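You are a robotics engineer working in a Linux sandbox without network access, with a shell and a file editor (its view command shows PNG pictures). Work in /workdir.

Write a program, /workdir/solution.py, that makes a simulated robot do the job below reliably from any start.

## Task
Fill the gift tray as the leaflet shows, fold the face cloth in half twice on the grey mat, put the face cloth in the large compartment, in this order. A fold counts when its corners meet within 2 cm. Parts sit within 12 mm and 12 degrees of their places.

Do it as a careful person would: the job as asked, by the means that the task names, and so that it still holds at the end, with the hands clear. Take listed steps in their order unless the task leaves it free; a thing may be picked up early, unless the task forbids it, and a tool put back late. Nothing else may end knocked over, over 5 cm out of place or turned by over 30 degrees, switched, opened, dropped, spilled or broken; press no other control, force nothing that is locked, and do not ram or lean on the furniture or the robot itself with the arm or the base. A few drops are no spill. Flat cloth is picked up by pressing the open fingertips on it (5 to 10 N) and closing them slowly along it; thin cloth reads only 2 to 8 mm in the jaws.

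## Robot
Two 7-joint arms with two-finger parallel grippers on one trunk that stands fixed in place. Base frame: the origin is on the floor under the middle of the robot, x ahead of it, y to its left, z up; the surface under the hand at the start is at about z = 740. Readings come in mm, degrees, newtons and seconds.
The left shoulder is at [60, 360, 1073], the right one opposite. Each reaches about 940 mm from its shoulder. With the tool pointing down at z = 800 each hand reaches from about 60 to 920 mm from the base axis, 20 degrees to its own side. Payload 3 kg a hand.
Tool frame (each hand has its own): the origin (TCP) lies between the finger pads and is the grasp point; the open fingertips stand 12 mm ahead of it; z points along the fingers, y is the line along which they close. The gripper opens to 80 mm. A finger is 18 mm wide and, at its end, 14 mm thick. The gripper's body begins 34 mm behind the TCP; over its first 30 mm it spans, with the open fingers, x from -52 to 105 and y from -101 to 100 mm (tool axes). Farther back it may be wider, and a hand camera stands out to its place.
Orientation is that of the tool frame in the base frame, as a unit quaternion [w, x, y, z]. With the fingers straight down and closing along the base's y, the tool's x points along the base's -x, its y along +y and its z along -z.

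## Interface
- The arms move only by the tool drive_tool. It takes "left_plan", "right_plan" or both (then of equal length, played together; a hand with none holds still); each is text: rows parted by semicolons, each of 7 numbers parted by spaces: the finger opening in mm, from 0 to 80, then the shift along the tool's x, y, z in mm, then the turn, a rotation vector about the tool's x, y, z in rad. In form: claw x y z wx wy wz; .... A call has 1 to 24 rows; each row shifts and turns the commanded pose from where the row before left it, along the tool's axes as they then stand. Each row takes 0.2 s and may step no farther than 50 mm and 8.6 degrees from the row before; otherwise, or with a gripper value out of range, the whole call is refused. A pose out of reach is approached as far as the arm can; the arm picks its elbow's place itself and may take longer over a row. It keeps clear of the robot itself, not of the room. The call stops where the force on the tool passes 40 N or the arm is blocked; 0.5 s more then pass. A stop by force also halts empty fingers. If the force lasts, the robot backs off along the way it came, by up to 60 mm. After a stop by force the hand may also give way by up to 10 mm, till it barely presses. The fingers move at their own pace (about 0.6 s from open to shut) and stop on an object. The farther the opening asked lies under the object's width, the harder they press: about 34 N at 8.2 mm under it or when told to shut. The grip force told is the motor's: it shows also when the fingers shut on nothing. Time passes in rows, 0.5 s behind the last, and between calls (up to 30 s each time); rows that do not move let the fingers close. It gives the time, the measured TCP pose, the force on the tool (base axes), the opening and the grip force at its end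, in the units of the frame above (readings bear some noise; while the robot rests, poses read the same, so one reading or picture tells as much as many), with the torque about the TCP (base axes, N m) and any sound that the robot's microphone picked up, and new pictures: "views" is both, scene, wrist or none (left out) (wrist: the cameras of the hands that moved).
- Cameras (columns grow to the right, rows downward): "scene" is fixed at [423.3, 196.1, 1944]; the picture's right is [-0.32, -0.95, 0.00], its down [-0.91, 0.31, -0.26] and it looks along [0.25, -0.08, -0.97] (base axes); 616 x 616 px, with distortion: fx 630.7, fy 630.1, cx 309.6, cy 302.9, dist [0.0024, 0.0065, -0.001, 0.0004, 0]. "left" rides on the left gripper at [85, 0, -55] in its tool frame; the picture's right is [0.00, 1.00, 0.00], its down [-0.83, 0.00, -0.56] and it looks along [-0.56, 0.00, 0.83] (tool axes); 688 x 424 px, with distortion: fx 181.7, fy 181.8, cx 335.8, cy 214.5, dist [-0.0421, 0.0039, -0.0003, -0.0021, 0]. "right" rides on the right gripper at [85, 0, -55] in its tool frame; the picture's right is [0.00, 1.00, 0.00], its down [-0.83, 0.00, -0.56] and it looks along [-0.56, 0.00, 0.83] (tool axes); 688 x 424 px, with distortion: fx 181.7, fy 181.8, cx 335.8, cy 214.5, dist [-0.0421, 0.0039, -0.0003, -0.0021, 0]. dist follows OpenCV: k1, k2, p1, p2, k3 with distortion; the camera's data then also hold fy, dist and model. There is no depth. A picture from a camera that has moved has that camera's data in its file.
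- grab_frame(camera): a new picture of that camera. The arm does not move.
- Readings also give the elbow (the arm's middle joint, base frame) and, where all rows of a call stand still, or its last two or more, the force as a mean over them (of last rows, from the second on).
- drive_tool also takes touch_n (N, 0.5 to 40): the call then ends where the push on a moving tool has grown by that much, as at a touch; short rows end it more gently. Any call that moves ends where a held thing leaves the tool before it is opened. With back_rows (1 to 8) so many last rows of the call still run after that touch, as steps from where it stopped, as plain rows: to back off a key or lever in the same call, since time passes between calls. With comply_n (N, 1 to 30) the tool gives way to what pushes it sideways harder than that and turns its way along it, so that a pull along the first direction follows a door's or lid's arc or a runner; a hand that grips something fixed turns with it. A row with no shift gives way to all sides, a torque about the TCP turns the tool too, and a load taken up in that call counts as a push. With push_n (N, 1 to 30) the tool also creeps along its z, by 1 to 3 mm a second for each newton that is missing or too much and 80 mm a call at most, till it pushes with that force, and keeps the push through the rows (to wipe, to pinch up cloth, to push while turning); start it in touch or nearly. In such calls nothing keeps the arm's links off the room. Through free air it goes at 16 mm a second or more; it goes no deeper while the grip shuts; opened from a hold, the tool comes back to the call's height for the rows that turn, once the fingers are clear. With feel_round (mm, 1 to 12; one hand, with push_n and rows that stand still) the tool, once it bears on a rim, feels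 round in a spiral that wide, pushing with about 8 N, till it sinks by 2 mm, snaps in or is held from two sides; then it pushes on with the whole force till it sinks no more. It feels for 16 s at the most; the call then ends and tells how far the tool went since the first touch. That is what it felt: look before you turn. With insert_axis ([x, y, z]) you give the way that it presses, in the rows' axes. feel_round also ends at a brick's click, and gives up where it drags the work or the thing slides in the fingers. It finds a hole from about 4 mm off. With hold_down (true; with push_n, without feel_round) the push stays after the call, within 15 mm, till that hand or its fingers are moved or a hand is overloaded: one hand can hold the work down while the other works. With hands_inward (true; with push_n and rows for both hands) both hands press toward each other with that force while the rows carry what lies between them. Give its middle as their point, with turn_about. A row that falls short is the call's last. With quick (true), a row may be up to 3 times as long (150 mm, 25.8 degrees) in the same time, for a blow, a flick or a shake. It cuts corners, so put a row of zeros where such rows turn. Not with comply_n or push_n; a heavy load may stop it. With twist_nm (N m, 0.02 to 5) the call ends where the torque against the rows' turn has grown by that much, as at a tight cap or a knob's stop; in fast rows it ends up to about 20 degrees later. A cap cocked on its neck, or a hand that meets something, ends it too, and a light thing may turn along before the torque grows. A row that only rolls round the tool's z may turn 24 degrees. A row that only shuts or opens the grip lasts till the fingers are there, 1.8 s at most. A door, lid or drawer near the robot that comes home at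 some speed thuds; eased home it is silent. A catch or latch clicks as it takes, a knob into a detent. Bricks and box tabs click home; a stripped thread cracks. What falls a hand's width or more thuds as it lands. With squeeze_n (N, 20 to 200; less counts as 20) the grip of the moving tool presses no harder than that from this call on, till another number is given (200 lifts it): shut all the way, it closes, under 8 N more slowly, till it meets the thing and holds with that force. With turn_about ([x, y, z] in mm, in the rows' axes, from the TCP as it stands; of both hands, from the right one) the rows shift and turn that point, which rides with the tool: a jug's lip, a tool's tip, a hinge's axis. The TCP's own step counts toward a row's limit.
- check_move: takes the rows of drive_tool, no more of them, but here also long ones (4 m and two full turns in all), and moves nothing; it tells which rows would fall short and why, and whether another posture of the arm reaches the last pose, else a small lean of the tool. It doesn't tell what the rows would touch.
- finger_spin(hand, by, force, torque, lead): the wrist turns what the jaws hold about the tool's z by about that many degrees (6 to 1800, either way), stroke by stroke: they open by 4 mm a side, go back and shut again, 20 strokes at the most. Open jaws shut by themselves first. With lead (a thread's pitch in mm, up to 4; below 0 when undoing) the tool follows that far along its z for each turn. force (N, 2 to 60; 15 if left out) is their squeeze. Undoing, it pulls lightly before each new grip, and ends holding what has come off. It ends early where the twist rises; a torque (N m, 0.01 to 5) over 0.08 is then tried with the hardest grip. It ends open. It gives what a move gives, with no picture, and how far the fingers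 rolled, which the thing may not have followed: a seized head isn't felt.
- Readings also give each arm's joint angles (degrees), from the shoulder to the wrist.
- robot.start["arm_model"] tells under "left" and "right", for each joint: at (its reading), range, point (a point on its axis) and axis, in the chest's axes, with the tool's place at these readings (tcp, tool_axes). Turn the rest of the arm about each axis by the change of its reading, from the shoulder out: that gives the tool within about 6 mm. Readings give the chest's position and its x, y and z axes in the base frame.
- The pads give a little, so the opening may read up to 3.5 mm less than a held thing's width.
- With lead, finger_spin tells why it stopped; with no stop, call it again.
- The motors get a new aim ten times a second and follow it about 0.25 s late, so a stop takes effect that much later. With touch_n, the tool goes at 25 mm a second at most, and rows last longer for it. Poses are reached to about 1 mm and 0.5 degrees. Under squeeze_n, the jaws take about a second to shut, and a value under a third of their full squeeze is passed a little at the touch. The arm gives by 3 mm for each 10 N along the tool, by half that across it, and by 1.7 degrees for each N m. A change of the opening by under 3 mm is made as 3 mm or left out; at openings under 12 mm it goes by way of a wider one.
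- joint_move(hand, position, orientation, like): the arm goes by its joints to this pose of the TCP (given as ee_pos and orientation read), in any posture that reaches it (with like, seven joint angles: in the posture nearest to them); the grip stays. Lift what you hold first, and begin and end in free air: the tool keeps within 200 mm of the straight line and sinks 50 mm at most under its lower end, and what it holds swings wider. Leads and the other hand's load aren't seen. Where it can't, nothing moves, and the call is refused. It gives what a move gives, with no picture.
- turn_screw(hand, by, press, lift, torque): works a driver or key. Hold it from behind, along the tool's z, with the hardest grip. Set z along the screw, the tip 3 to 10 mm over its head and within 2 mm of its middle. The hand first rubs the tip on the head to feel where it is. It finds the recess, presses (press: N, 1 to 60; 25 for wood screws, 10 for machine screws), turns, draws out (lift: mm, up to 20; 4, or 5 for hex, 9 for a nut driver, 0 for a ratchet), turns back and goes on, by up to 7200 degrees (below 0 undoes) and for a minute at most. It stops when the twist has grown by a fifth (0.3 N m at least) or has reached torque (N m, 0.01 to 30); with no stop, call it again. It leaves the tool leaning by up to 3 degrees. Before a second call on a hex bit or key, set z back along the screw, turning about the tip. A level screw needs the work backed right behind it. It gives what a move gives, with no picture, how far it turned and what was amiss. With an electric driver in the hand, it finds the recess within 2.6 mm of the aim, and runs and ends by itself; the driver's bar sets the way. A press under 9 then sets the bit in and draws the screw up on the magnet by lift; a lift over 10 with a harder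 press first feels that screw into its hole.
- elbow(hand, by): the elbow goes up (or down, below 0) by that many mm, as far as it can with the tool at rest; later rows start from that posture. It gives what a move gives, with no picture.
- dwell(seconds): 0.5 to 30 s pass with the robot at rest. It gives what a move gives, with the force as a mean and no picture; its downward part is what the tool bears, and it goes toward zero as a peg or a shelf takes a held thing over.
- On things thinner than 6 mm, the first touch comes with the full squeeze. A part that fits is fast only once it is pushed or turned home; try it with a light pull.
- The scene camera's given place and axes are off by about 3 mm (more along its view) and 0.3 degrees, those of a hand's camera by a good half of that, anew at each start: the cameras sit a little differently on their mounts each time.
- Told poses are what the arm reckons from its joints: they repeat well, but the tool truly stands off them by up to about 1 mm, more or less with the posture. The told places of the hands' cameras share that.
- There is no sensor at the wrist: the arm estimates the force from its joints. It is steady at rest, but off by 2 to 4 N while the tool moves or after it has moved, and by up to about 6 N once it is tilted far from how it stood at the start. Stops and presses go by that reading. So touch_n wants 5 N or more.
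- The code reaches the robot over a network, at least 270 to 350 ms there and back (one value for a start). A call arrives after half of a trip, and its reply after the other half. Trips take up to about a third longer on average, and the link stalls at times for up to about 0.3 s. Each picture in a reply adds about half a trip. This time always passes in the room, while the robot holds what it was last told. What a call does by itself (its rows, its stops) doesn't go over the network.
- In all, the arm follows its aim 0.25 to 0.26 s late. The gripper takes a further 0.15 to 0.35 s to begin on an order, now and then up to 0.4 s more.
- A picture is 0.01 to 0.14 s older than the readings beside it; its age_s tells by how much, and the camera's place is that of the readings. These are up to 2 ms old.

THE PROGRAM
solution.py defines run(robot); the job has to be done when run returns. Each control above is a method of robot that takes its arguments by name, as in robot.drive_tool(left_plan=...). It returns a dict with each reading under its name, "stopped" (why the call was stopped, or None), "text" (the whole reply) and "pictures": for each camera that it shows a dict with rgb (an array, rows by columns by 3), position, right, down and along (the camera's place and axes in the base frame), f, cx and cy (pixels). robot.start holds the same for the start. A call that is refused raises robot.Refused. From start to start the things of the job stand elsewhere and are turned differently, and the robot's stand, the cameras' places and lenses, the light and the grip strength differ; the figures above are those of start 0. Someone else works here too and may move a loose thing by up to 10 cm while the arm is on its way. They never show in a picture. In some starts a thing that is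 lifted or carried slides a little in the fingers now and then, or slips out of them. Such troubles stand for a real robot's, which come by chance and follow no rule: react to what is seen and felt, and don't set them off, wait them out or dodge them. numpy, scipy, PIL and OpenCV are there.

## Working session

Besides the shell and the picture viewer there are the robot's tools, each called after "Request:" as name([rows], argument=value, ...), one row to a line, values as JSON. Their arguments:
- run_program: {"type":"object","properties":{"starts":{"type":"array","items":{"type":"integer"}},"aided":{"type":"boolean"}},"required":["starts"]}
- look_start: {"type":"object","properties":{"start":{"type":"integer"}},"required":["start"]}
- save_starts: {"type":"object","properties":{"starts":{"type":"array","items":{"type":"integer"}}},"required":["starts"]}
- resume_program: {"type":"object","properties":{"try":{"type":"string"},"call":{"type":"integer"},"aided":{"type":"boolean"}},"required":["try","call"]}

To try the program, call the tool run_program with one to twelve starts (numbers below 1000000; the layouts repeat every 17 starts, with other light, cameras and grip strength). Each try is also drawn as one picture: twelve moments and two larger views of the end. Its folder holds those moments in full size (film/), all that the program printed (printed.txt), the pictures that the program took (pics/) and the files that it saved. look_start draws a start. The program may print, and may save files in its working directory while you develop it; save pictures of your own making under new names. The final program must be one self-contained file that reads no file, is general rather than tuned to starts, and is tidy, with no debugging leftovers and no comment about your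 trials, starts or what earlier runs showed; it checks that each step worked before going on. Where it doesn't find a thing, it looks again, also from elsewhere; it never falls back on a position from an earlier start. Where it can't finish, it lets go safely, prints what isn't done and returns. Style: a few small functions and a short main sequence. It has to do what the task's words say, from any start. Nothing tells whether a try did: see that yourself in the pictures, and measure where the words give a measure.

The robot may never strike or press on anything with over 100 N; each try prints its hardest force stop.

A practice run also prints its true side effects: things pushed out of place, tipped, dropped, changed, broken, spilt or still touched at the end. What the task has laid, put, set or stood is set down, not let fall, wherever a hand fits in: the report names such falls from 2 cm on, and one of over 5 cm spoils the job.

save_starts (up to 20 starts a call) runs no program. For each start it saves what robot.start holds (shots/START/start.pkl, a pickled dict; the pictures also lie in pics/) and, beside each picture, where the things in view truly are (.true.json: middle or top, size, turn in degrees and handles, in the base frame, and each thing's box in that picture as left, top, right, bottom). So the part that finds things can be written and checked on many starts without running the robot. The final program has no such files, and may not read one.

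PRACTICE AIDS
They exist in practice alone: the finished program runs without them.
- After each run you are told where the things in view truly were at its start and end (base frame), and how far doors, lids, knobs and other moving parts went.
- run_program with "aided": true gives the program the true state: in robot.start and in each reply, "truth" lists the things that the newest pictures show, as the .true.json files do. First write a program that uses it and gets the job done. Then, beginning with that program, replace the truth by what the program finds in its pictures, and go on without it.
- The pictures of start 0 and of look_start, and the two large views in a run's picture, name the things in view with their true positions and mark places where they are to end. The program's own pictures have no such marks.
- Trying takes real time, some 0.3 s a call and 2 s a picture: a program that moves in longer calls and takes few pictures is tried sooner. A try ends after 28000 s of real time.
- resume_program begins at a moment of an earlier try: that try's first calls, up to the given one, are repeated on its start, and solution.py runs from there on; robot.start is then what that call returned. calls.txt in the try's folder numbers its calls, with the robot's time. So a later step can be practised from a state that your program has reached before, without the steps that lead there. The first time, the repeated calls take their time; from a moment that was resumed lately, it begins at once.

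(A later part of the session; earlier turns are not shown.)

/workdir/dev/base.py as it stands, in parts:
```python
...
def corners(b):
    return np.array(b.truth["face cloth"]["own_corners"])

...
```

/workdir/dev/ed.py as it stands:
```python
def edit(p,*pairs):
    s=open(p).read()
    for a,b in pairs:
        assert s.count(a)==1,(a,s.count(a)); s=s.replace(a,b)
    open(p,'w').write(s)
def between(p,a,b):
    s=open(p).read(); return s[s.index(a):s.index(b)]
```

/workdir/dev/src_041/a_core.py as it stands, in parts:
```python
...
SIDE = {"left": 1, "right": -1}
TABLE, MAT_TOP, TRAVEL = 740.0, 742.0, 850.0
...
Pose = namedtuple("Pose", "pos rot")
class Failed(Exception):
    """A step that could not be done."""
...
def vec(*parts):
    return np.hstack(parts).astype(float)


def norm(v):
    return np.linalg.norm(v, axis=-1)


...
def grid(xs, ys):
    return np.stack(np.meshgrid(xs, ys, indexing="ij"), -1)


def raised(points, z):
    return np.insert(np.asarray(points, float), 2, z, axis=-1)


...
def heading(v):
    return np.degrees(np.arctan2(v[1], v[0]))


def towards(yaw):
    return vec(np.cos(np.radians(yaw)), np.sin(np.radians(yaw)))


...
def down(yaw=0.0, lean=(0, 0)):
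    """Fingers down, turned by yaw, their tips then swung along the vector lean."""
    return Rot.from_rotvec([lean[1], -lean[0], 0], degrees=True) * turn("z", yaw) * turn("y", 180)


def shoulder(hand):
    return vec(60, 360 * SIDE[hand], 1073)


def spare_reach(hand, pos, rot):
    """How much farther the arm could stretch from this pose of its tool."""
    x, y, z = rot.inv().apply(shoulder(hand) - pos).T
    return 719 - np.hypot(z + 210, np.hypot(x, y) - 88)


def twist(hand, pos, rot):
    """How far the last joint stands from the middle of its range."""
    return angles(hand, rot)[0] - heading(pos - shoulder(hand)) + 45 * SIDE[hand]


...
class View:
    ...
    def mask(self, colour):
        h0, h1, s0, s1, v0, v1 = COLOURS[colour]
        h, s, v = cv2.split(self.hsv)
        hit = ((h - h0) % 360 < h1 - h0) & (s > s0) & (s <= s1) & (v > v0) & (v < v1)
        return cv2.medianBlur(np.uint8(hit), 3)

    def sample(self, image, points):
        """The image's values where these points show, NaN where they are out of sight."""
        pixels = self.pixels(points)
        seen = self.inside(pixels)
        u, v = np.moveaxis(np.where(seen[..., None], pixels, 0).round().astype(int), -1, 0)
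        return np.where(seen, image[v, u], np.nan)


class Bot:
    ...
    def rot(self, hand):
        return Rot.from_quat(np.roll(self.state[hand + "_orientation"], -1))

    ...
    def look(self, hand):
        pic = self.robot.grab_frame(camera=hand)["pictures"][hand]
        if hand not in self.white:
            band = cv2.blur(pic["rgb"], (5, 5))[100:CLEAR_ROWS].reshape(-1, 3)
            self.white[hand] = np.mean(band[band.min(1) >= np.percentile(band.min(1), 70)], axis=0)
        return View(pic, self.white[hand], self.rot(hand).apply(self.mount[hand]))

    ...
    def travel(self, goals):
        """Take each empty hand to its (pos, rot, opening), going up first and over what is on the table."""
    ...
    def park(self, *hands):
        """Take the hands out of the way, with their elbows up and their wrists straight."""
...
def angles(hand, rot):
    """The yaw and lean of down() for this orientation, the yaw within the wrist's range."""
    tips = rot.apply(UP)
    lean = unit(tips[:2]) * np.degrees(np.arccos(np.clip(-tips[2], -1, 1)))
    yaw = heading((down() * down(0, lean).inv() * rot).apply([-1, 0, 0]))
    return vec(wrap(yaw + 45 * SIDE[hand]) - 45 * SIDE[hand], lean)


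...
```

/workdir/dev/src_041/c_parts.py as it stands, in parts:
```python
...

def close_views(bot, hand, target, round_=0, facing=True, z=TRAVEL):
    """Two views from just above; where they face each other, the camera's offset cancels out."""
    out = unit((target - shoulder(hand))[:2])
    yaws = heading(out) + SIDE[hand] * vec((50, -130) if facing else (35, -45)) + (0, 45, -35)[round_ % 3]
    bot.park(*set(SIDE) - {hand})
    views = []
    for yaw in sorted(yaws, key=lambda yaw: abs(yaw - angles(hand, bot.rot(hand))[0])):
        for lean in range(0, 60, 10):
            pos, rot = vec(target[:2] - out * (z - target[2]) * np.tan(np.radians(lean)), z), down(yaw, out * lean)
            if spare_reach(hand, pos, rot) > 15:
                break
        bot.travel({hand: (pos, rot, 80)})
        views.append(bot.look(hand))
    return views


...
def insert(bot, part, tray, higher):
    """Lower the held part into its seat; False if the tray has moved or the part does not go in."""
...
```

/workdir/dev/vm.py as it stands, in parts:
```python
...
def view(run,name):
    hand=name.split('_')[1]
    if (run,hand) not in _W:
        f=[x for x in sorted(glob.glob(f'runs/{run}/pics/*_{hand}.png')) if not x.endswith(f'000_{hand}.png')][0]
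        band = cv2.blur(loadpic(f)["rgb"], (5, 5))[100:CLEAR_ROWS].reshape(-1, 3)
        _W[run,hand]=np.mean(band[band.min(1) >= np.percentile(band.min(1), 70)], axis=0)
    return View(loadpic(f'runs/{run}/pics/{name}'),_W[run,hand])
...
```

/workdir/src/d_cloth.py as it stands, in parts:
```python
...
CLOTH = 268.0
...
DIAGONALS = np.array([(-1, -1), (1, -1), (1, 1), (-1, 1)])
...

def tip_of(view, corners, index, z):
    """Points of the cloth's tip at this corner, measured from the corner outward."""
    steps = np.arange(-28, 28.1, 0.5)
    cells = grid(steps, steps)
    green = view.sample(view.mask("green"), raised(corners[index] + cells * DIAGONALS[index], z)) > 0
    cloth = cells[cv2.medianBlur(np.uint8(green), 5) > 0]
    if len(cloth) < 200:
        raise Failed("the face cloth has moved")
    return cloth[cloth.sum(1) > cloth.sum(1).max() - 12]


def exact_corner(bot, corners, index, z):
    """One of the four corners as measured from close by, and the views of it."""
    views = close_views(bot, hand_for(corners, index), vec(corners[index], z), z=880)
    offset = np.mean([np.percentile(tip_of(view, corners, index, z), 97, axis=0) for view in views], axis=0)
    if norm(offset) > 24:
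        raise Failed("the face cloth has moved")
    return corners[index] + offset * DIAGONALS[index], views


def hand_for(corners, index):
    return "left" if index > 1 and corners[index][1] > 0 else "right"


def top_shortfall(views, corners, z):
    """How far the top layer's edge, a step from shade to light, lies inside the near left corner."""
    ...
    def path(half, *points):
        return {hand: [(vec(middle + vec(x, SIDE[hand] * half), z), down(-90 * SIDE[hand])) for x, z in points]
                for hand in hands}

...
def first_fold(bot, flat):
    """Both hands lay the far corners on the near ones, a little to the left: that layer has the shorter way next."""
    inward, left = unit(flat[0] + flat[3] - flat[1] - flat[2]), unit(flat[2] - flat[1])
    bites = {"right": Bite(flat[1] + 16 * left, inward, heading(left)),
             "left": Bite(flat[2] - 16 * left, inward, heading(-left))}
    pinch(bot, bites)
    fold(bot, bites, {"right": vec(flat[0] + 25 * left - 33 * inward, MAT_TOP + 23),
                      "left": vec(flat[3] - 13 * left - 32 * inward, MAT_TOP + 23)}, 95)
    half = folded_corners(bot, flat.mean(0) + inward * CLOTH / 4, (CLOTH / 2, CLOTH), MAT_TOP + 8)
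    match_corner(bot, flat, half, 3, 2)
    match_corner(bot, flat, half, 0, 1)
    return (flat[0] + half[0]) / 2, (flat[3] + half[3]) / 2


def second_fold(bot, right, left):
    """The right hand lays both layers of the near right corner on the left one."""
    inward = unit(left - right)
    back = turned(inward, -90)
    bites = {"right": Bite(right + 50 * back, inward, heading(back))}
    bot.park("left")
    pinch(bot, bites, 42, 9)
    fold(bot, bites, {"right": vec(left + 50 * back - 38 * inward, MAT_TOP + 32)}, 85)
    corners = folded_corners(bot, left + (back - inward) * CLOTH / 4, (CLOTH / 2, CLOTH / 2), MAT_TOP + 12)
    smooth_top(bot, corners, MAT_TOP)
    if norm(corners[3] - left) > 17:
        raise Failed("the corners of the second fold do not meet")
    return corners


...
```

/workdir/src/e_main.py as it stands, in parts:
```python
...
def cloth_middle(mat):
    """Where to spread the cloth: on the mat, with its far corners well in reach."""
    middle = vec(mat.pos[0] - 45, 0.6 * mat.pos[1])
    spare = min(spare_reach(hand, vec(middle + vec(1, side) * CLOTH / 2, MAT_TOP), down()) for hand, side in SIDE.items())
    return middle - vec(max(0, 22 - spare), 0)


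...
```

View /tmp/a.png

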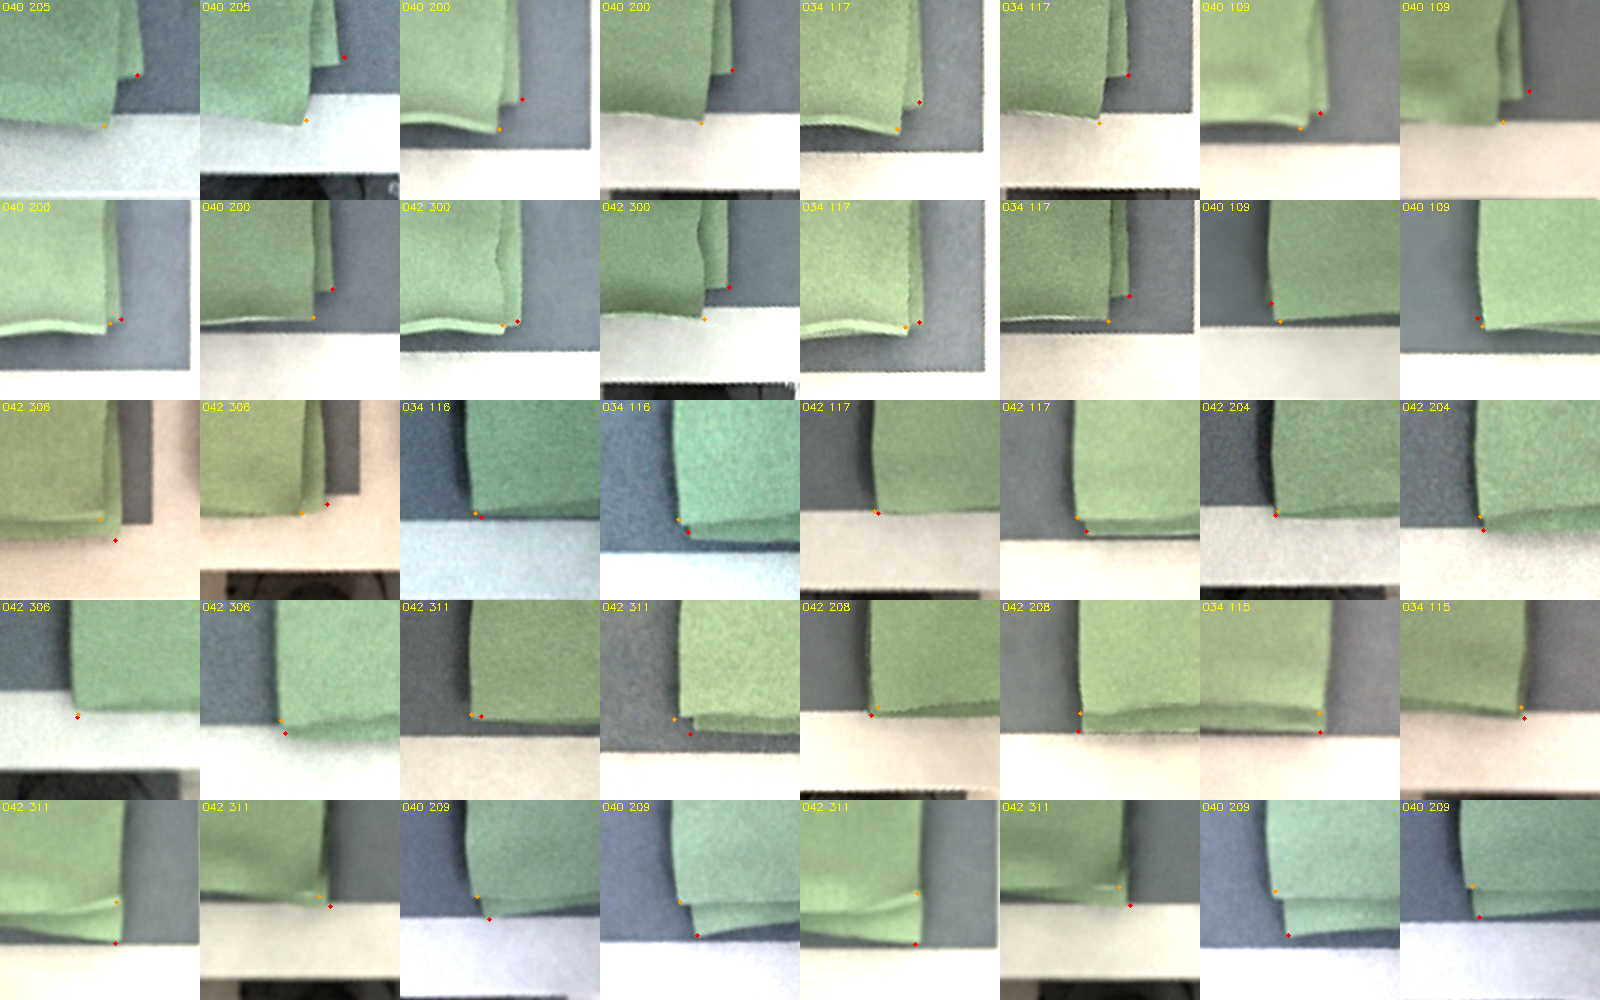

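```bash
cd /workdir && python3 - <<'E'
import sys; sys.path.insert(0,'dev')
from ed import *
p='src/d_cloth.py'
edit(p,(between(p,'def tip_of(','def hand_for('),'''def tip_of(view, corners, index, z):
    """Points of the cloth's tip at this corner, measured from the corner outward."""
    steps = np.arange(-32, 32.1, 0.5)
    cells = grid(steps, steps)
    green = view.sample(view.mask("green"), raised(corners[index] + cells * DIAGONALS[index], z)) > 0
    cloth = cells[cv2.medianBlur(np.uint8(green), 5) > 0]
    if len(cloth) < 200:
        raise Failed("the face cloth has moved")
    return cloth[cloth.sum(1) > cloth.sum(1).max() - 14]


def exact_corner(bot, corners, index, z):
    """One of the four corners as measured from straight above, and the two facing views of it."""
    hand, views = hand_for(corners, index), []
    bot.park(*set(SIDE) - {hand})
    for yaw in nearest_first(bot, hand, heading(corners[index] - shoulder(hand)[:2]) + vec(90, -90)):
        bot.travel({hand: (vec(corners[index] + 85 * towards(yaw), TRAVEL), down(yaw), 80)})
        views.append(bot.look(hand))
    offset = np.mean([np.percentile(tip_of(view, corners, index, z), 97, axis=0) for view in views], axis=0)
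    if norm(offset) > 26:
        raise Failed("the face cloth has moved")
    return corners[index] + offset * DIAGONALS[index], views


'''),
('''{"right": vec(flat[0] + 25 * left - 33 * inward, MAT_TOP + 23),
                      "left": vec(flat[3] - 13 * left - 32 * inward, MAT_TOP + 23)}''',
'''{"right": vec(flat[0] + 28 * left - 32 * inward, MAT_TOP + 23),
                      "left": vec(flat[3] - 9 * left - 29 * inward, MAT_TOP + 23)}'''),
('left + 50 * back - 38 * inward','left + 50 * back - 36 * inward'),
)
p='src/c_parts.py'
edit(p,('def close_views(','''def nearest_first(bot, hand, yaws):
    return sorted(yaws, key=lambda yaw: abs(yaw - angles(hand, bot.rot(hand))[0]))


def close_views('''),('for yaw in sorted(yaws, key=lambda yaw: abs(yaw - angles(hand, bot.rot(hand))[0])):','for yaw in nearest_first(bot, hand, yaws):'))
E
python3 - <<'E'
import sys; sys.path.insert(0,'dev')
from vm import *
for m in ((705,90),(705,40),(705,-60),(655,-60),(655,90)):
    mid=cloth_middle(Pose(vec(m,741),None)); print(m,mid.round(1))
    for extra in (0,12):
        C=mid+DIAGONALS*(CLOTH/2+extra); o=[]
        for i in range(4):
            h=hand_for(C,i)
            for yaw in heading(C[i]-shoulder(h)[:2])+vec(90,-90):
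                p=vec(C[i]+85*towards(yaw),TRAVEL); o.append((int(spare_reach(h,p,down(yaw))),int(twist(h,p,down(yaw))),int(angles(h,down(yaw))[0])))
        print(o)
E
sed -i 's/\[-900:\]/[-500:]/' dev/hook.py; sh dev/build.sh m_cloth
```

```text
(705, 90) [649.  54.]
[(265, 35, 121), (265, -125, -58), (26, 38, 111), (26, -128, -68), (58, 128, 76), (58, -38, -103), (313, 125, 69), (313, -35, -110)]
[(282, 35, 121), (282, -125, -58), (19, 38, 110), (19, -128, -69), (49, 128, 77), (49, -38, -102), (328, 124, 70), (328, -34, -109)]
(705, 40) [659.  24.]
[(272, 35, 118), (272, -125, -61), (27, 38, 108), (27, -128, -71), (41, 128, 74), (41, -38, -105), (292, 125, 66), (292, -35, -113)]
[(288, 35, 117), (288, -125, -62), (20, 38, 107), (20, -128, -72), (33, 128, 75), (33, -38, -104), (308, 125, 67), (308, -35, -112)]
(705, -60) [655.1 -36. ]
[(300, 35, 112), (300, -125, -67), (48, 38, 104), (48, -128, -75), (27, 128, 70), (27, -38, -109), (269, 125, 60), (269, -35, -119)]
[(316, 35, 111), (316, -125, -68), (39, 38, 103), (39, -128, -76), (20, 128, 71), (20, -38, -108), (285, 125, 60), (285, -35, -119)]
(655, -60) [610. -36.]
[(341, 34, 114), (341, -124, -65), (91, 38, 105), (91, -128, -74), (69, 128, 69), (69, -38, -110), (307, 125, 57), (307, -35, -122)]
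[(357, 34, 113), (357, -124, -66), (83, 38, 104), (83, -128, -75), (62, 128, 70), (62, -38, -109), (324, 124, 58), (324, -34, -121)]
(655, 90) [610.  54.]
[(298, 35, 123), (298, -125, -56), (62, 38, 112), (62, -128, -67), (96, 128, 75), (96, -38, -104), (348, 124, 67), (348, -34, -112)]
[(314, 35, 123), (314, -125, -56), (56, 38, 111), (56, -128, -68), (87, 128, 77), (87, -38, -102), (363, 123, 68), (363, -33, -111)]
```

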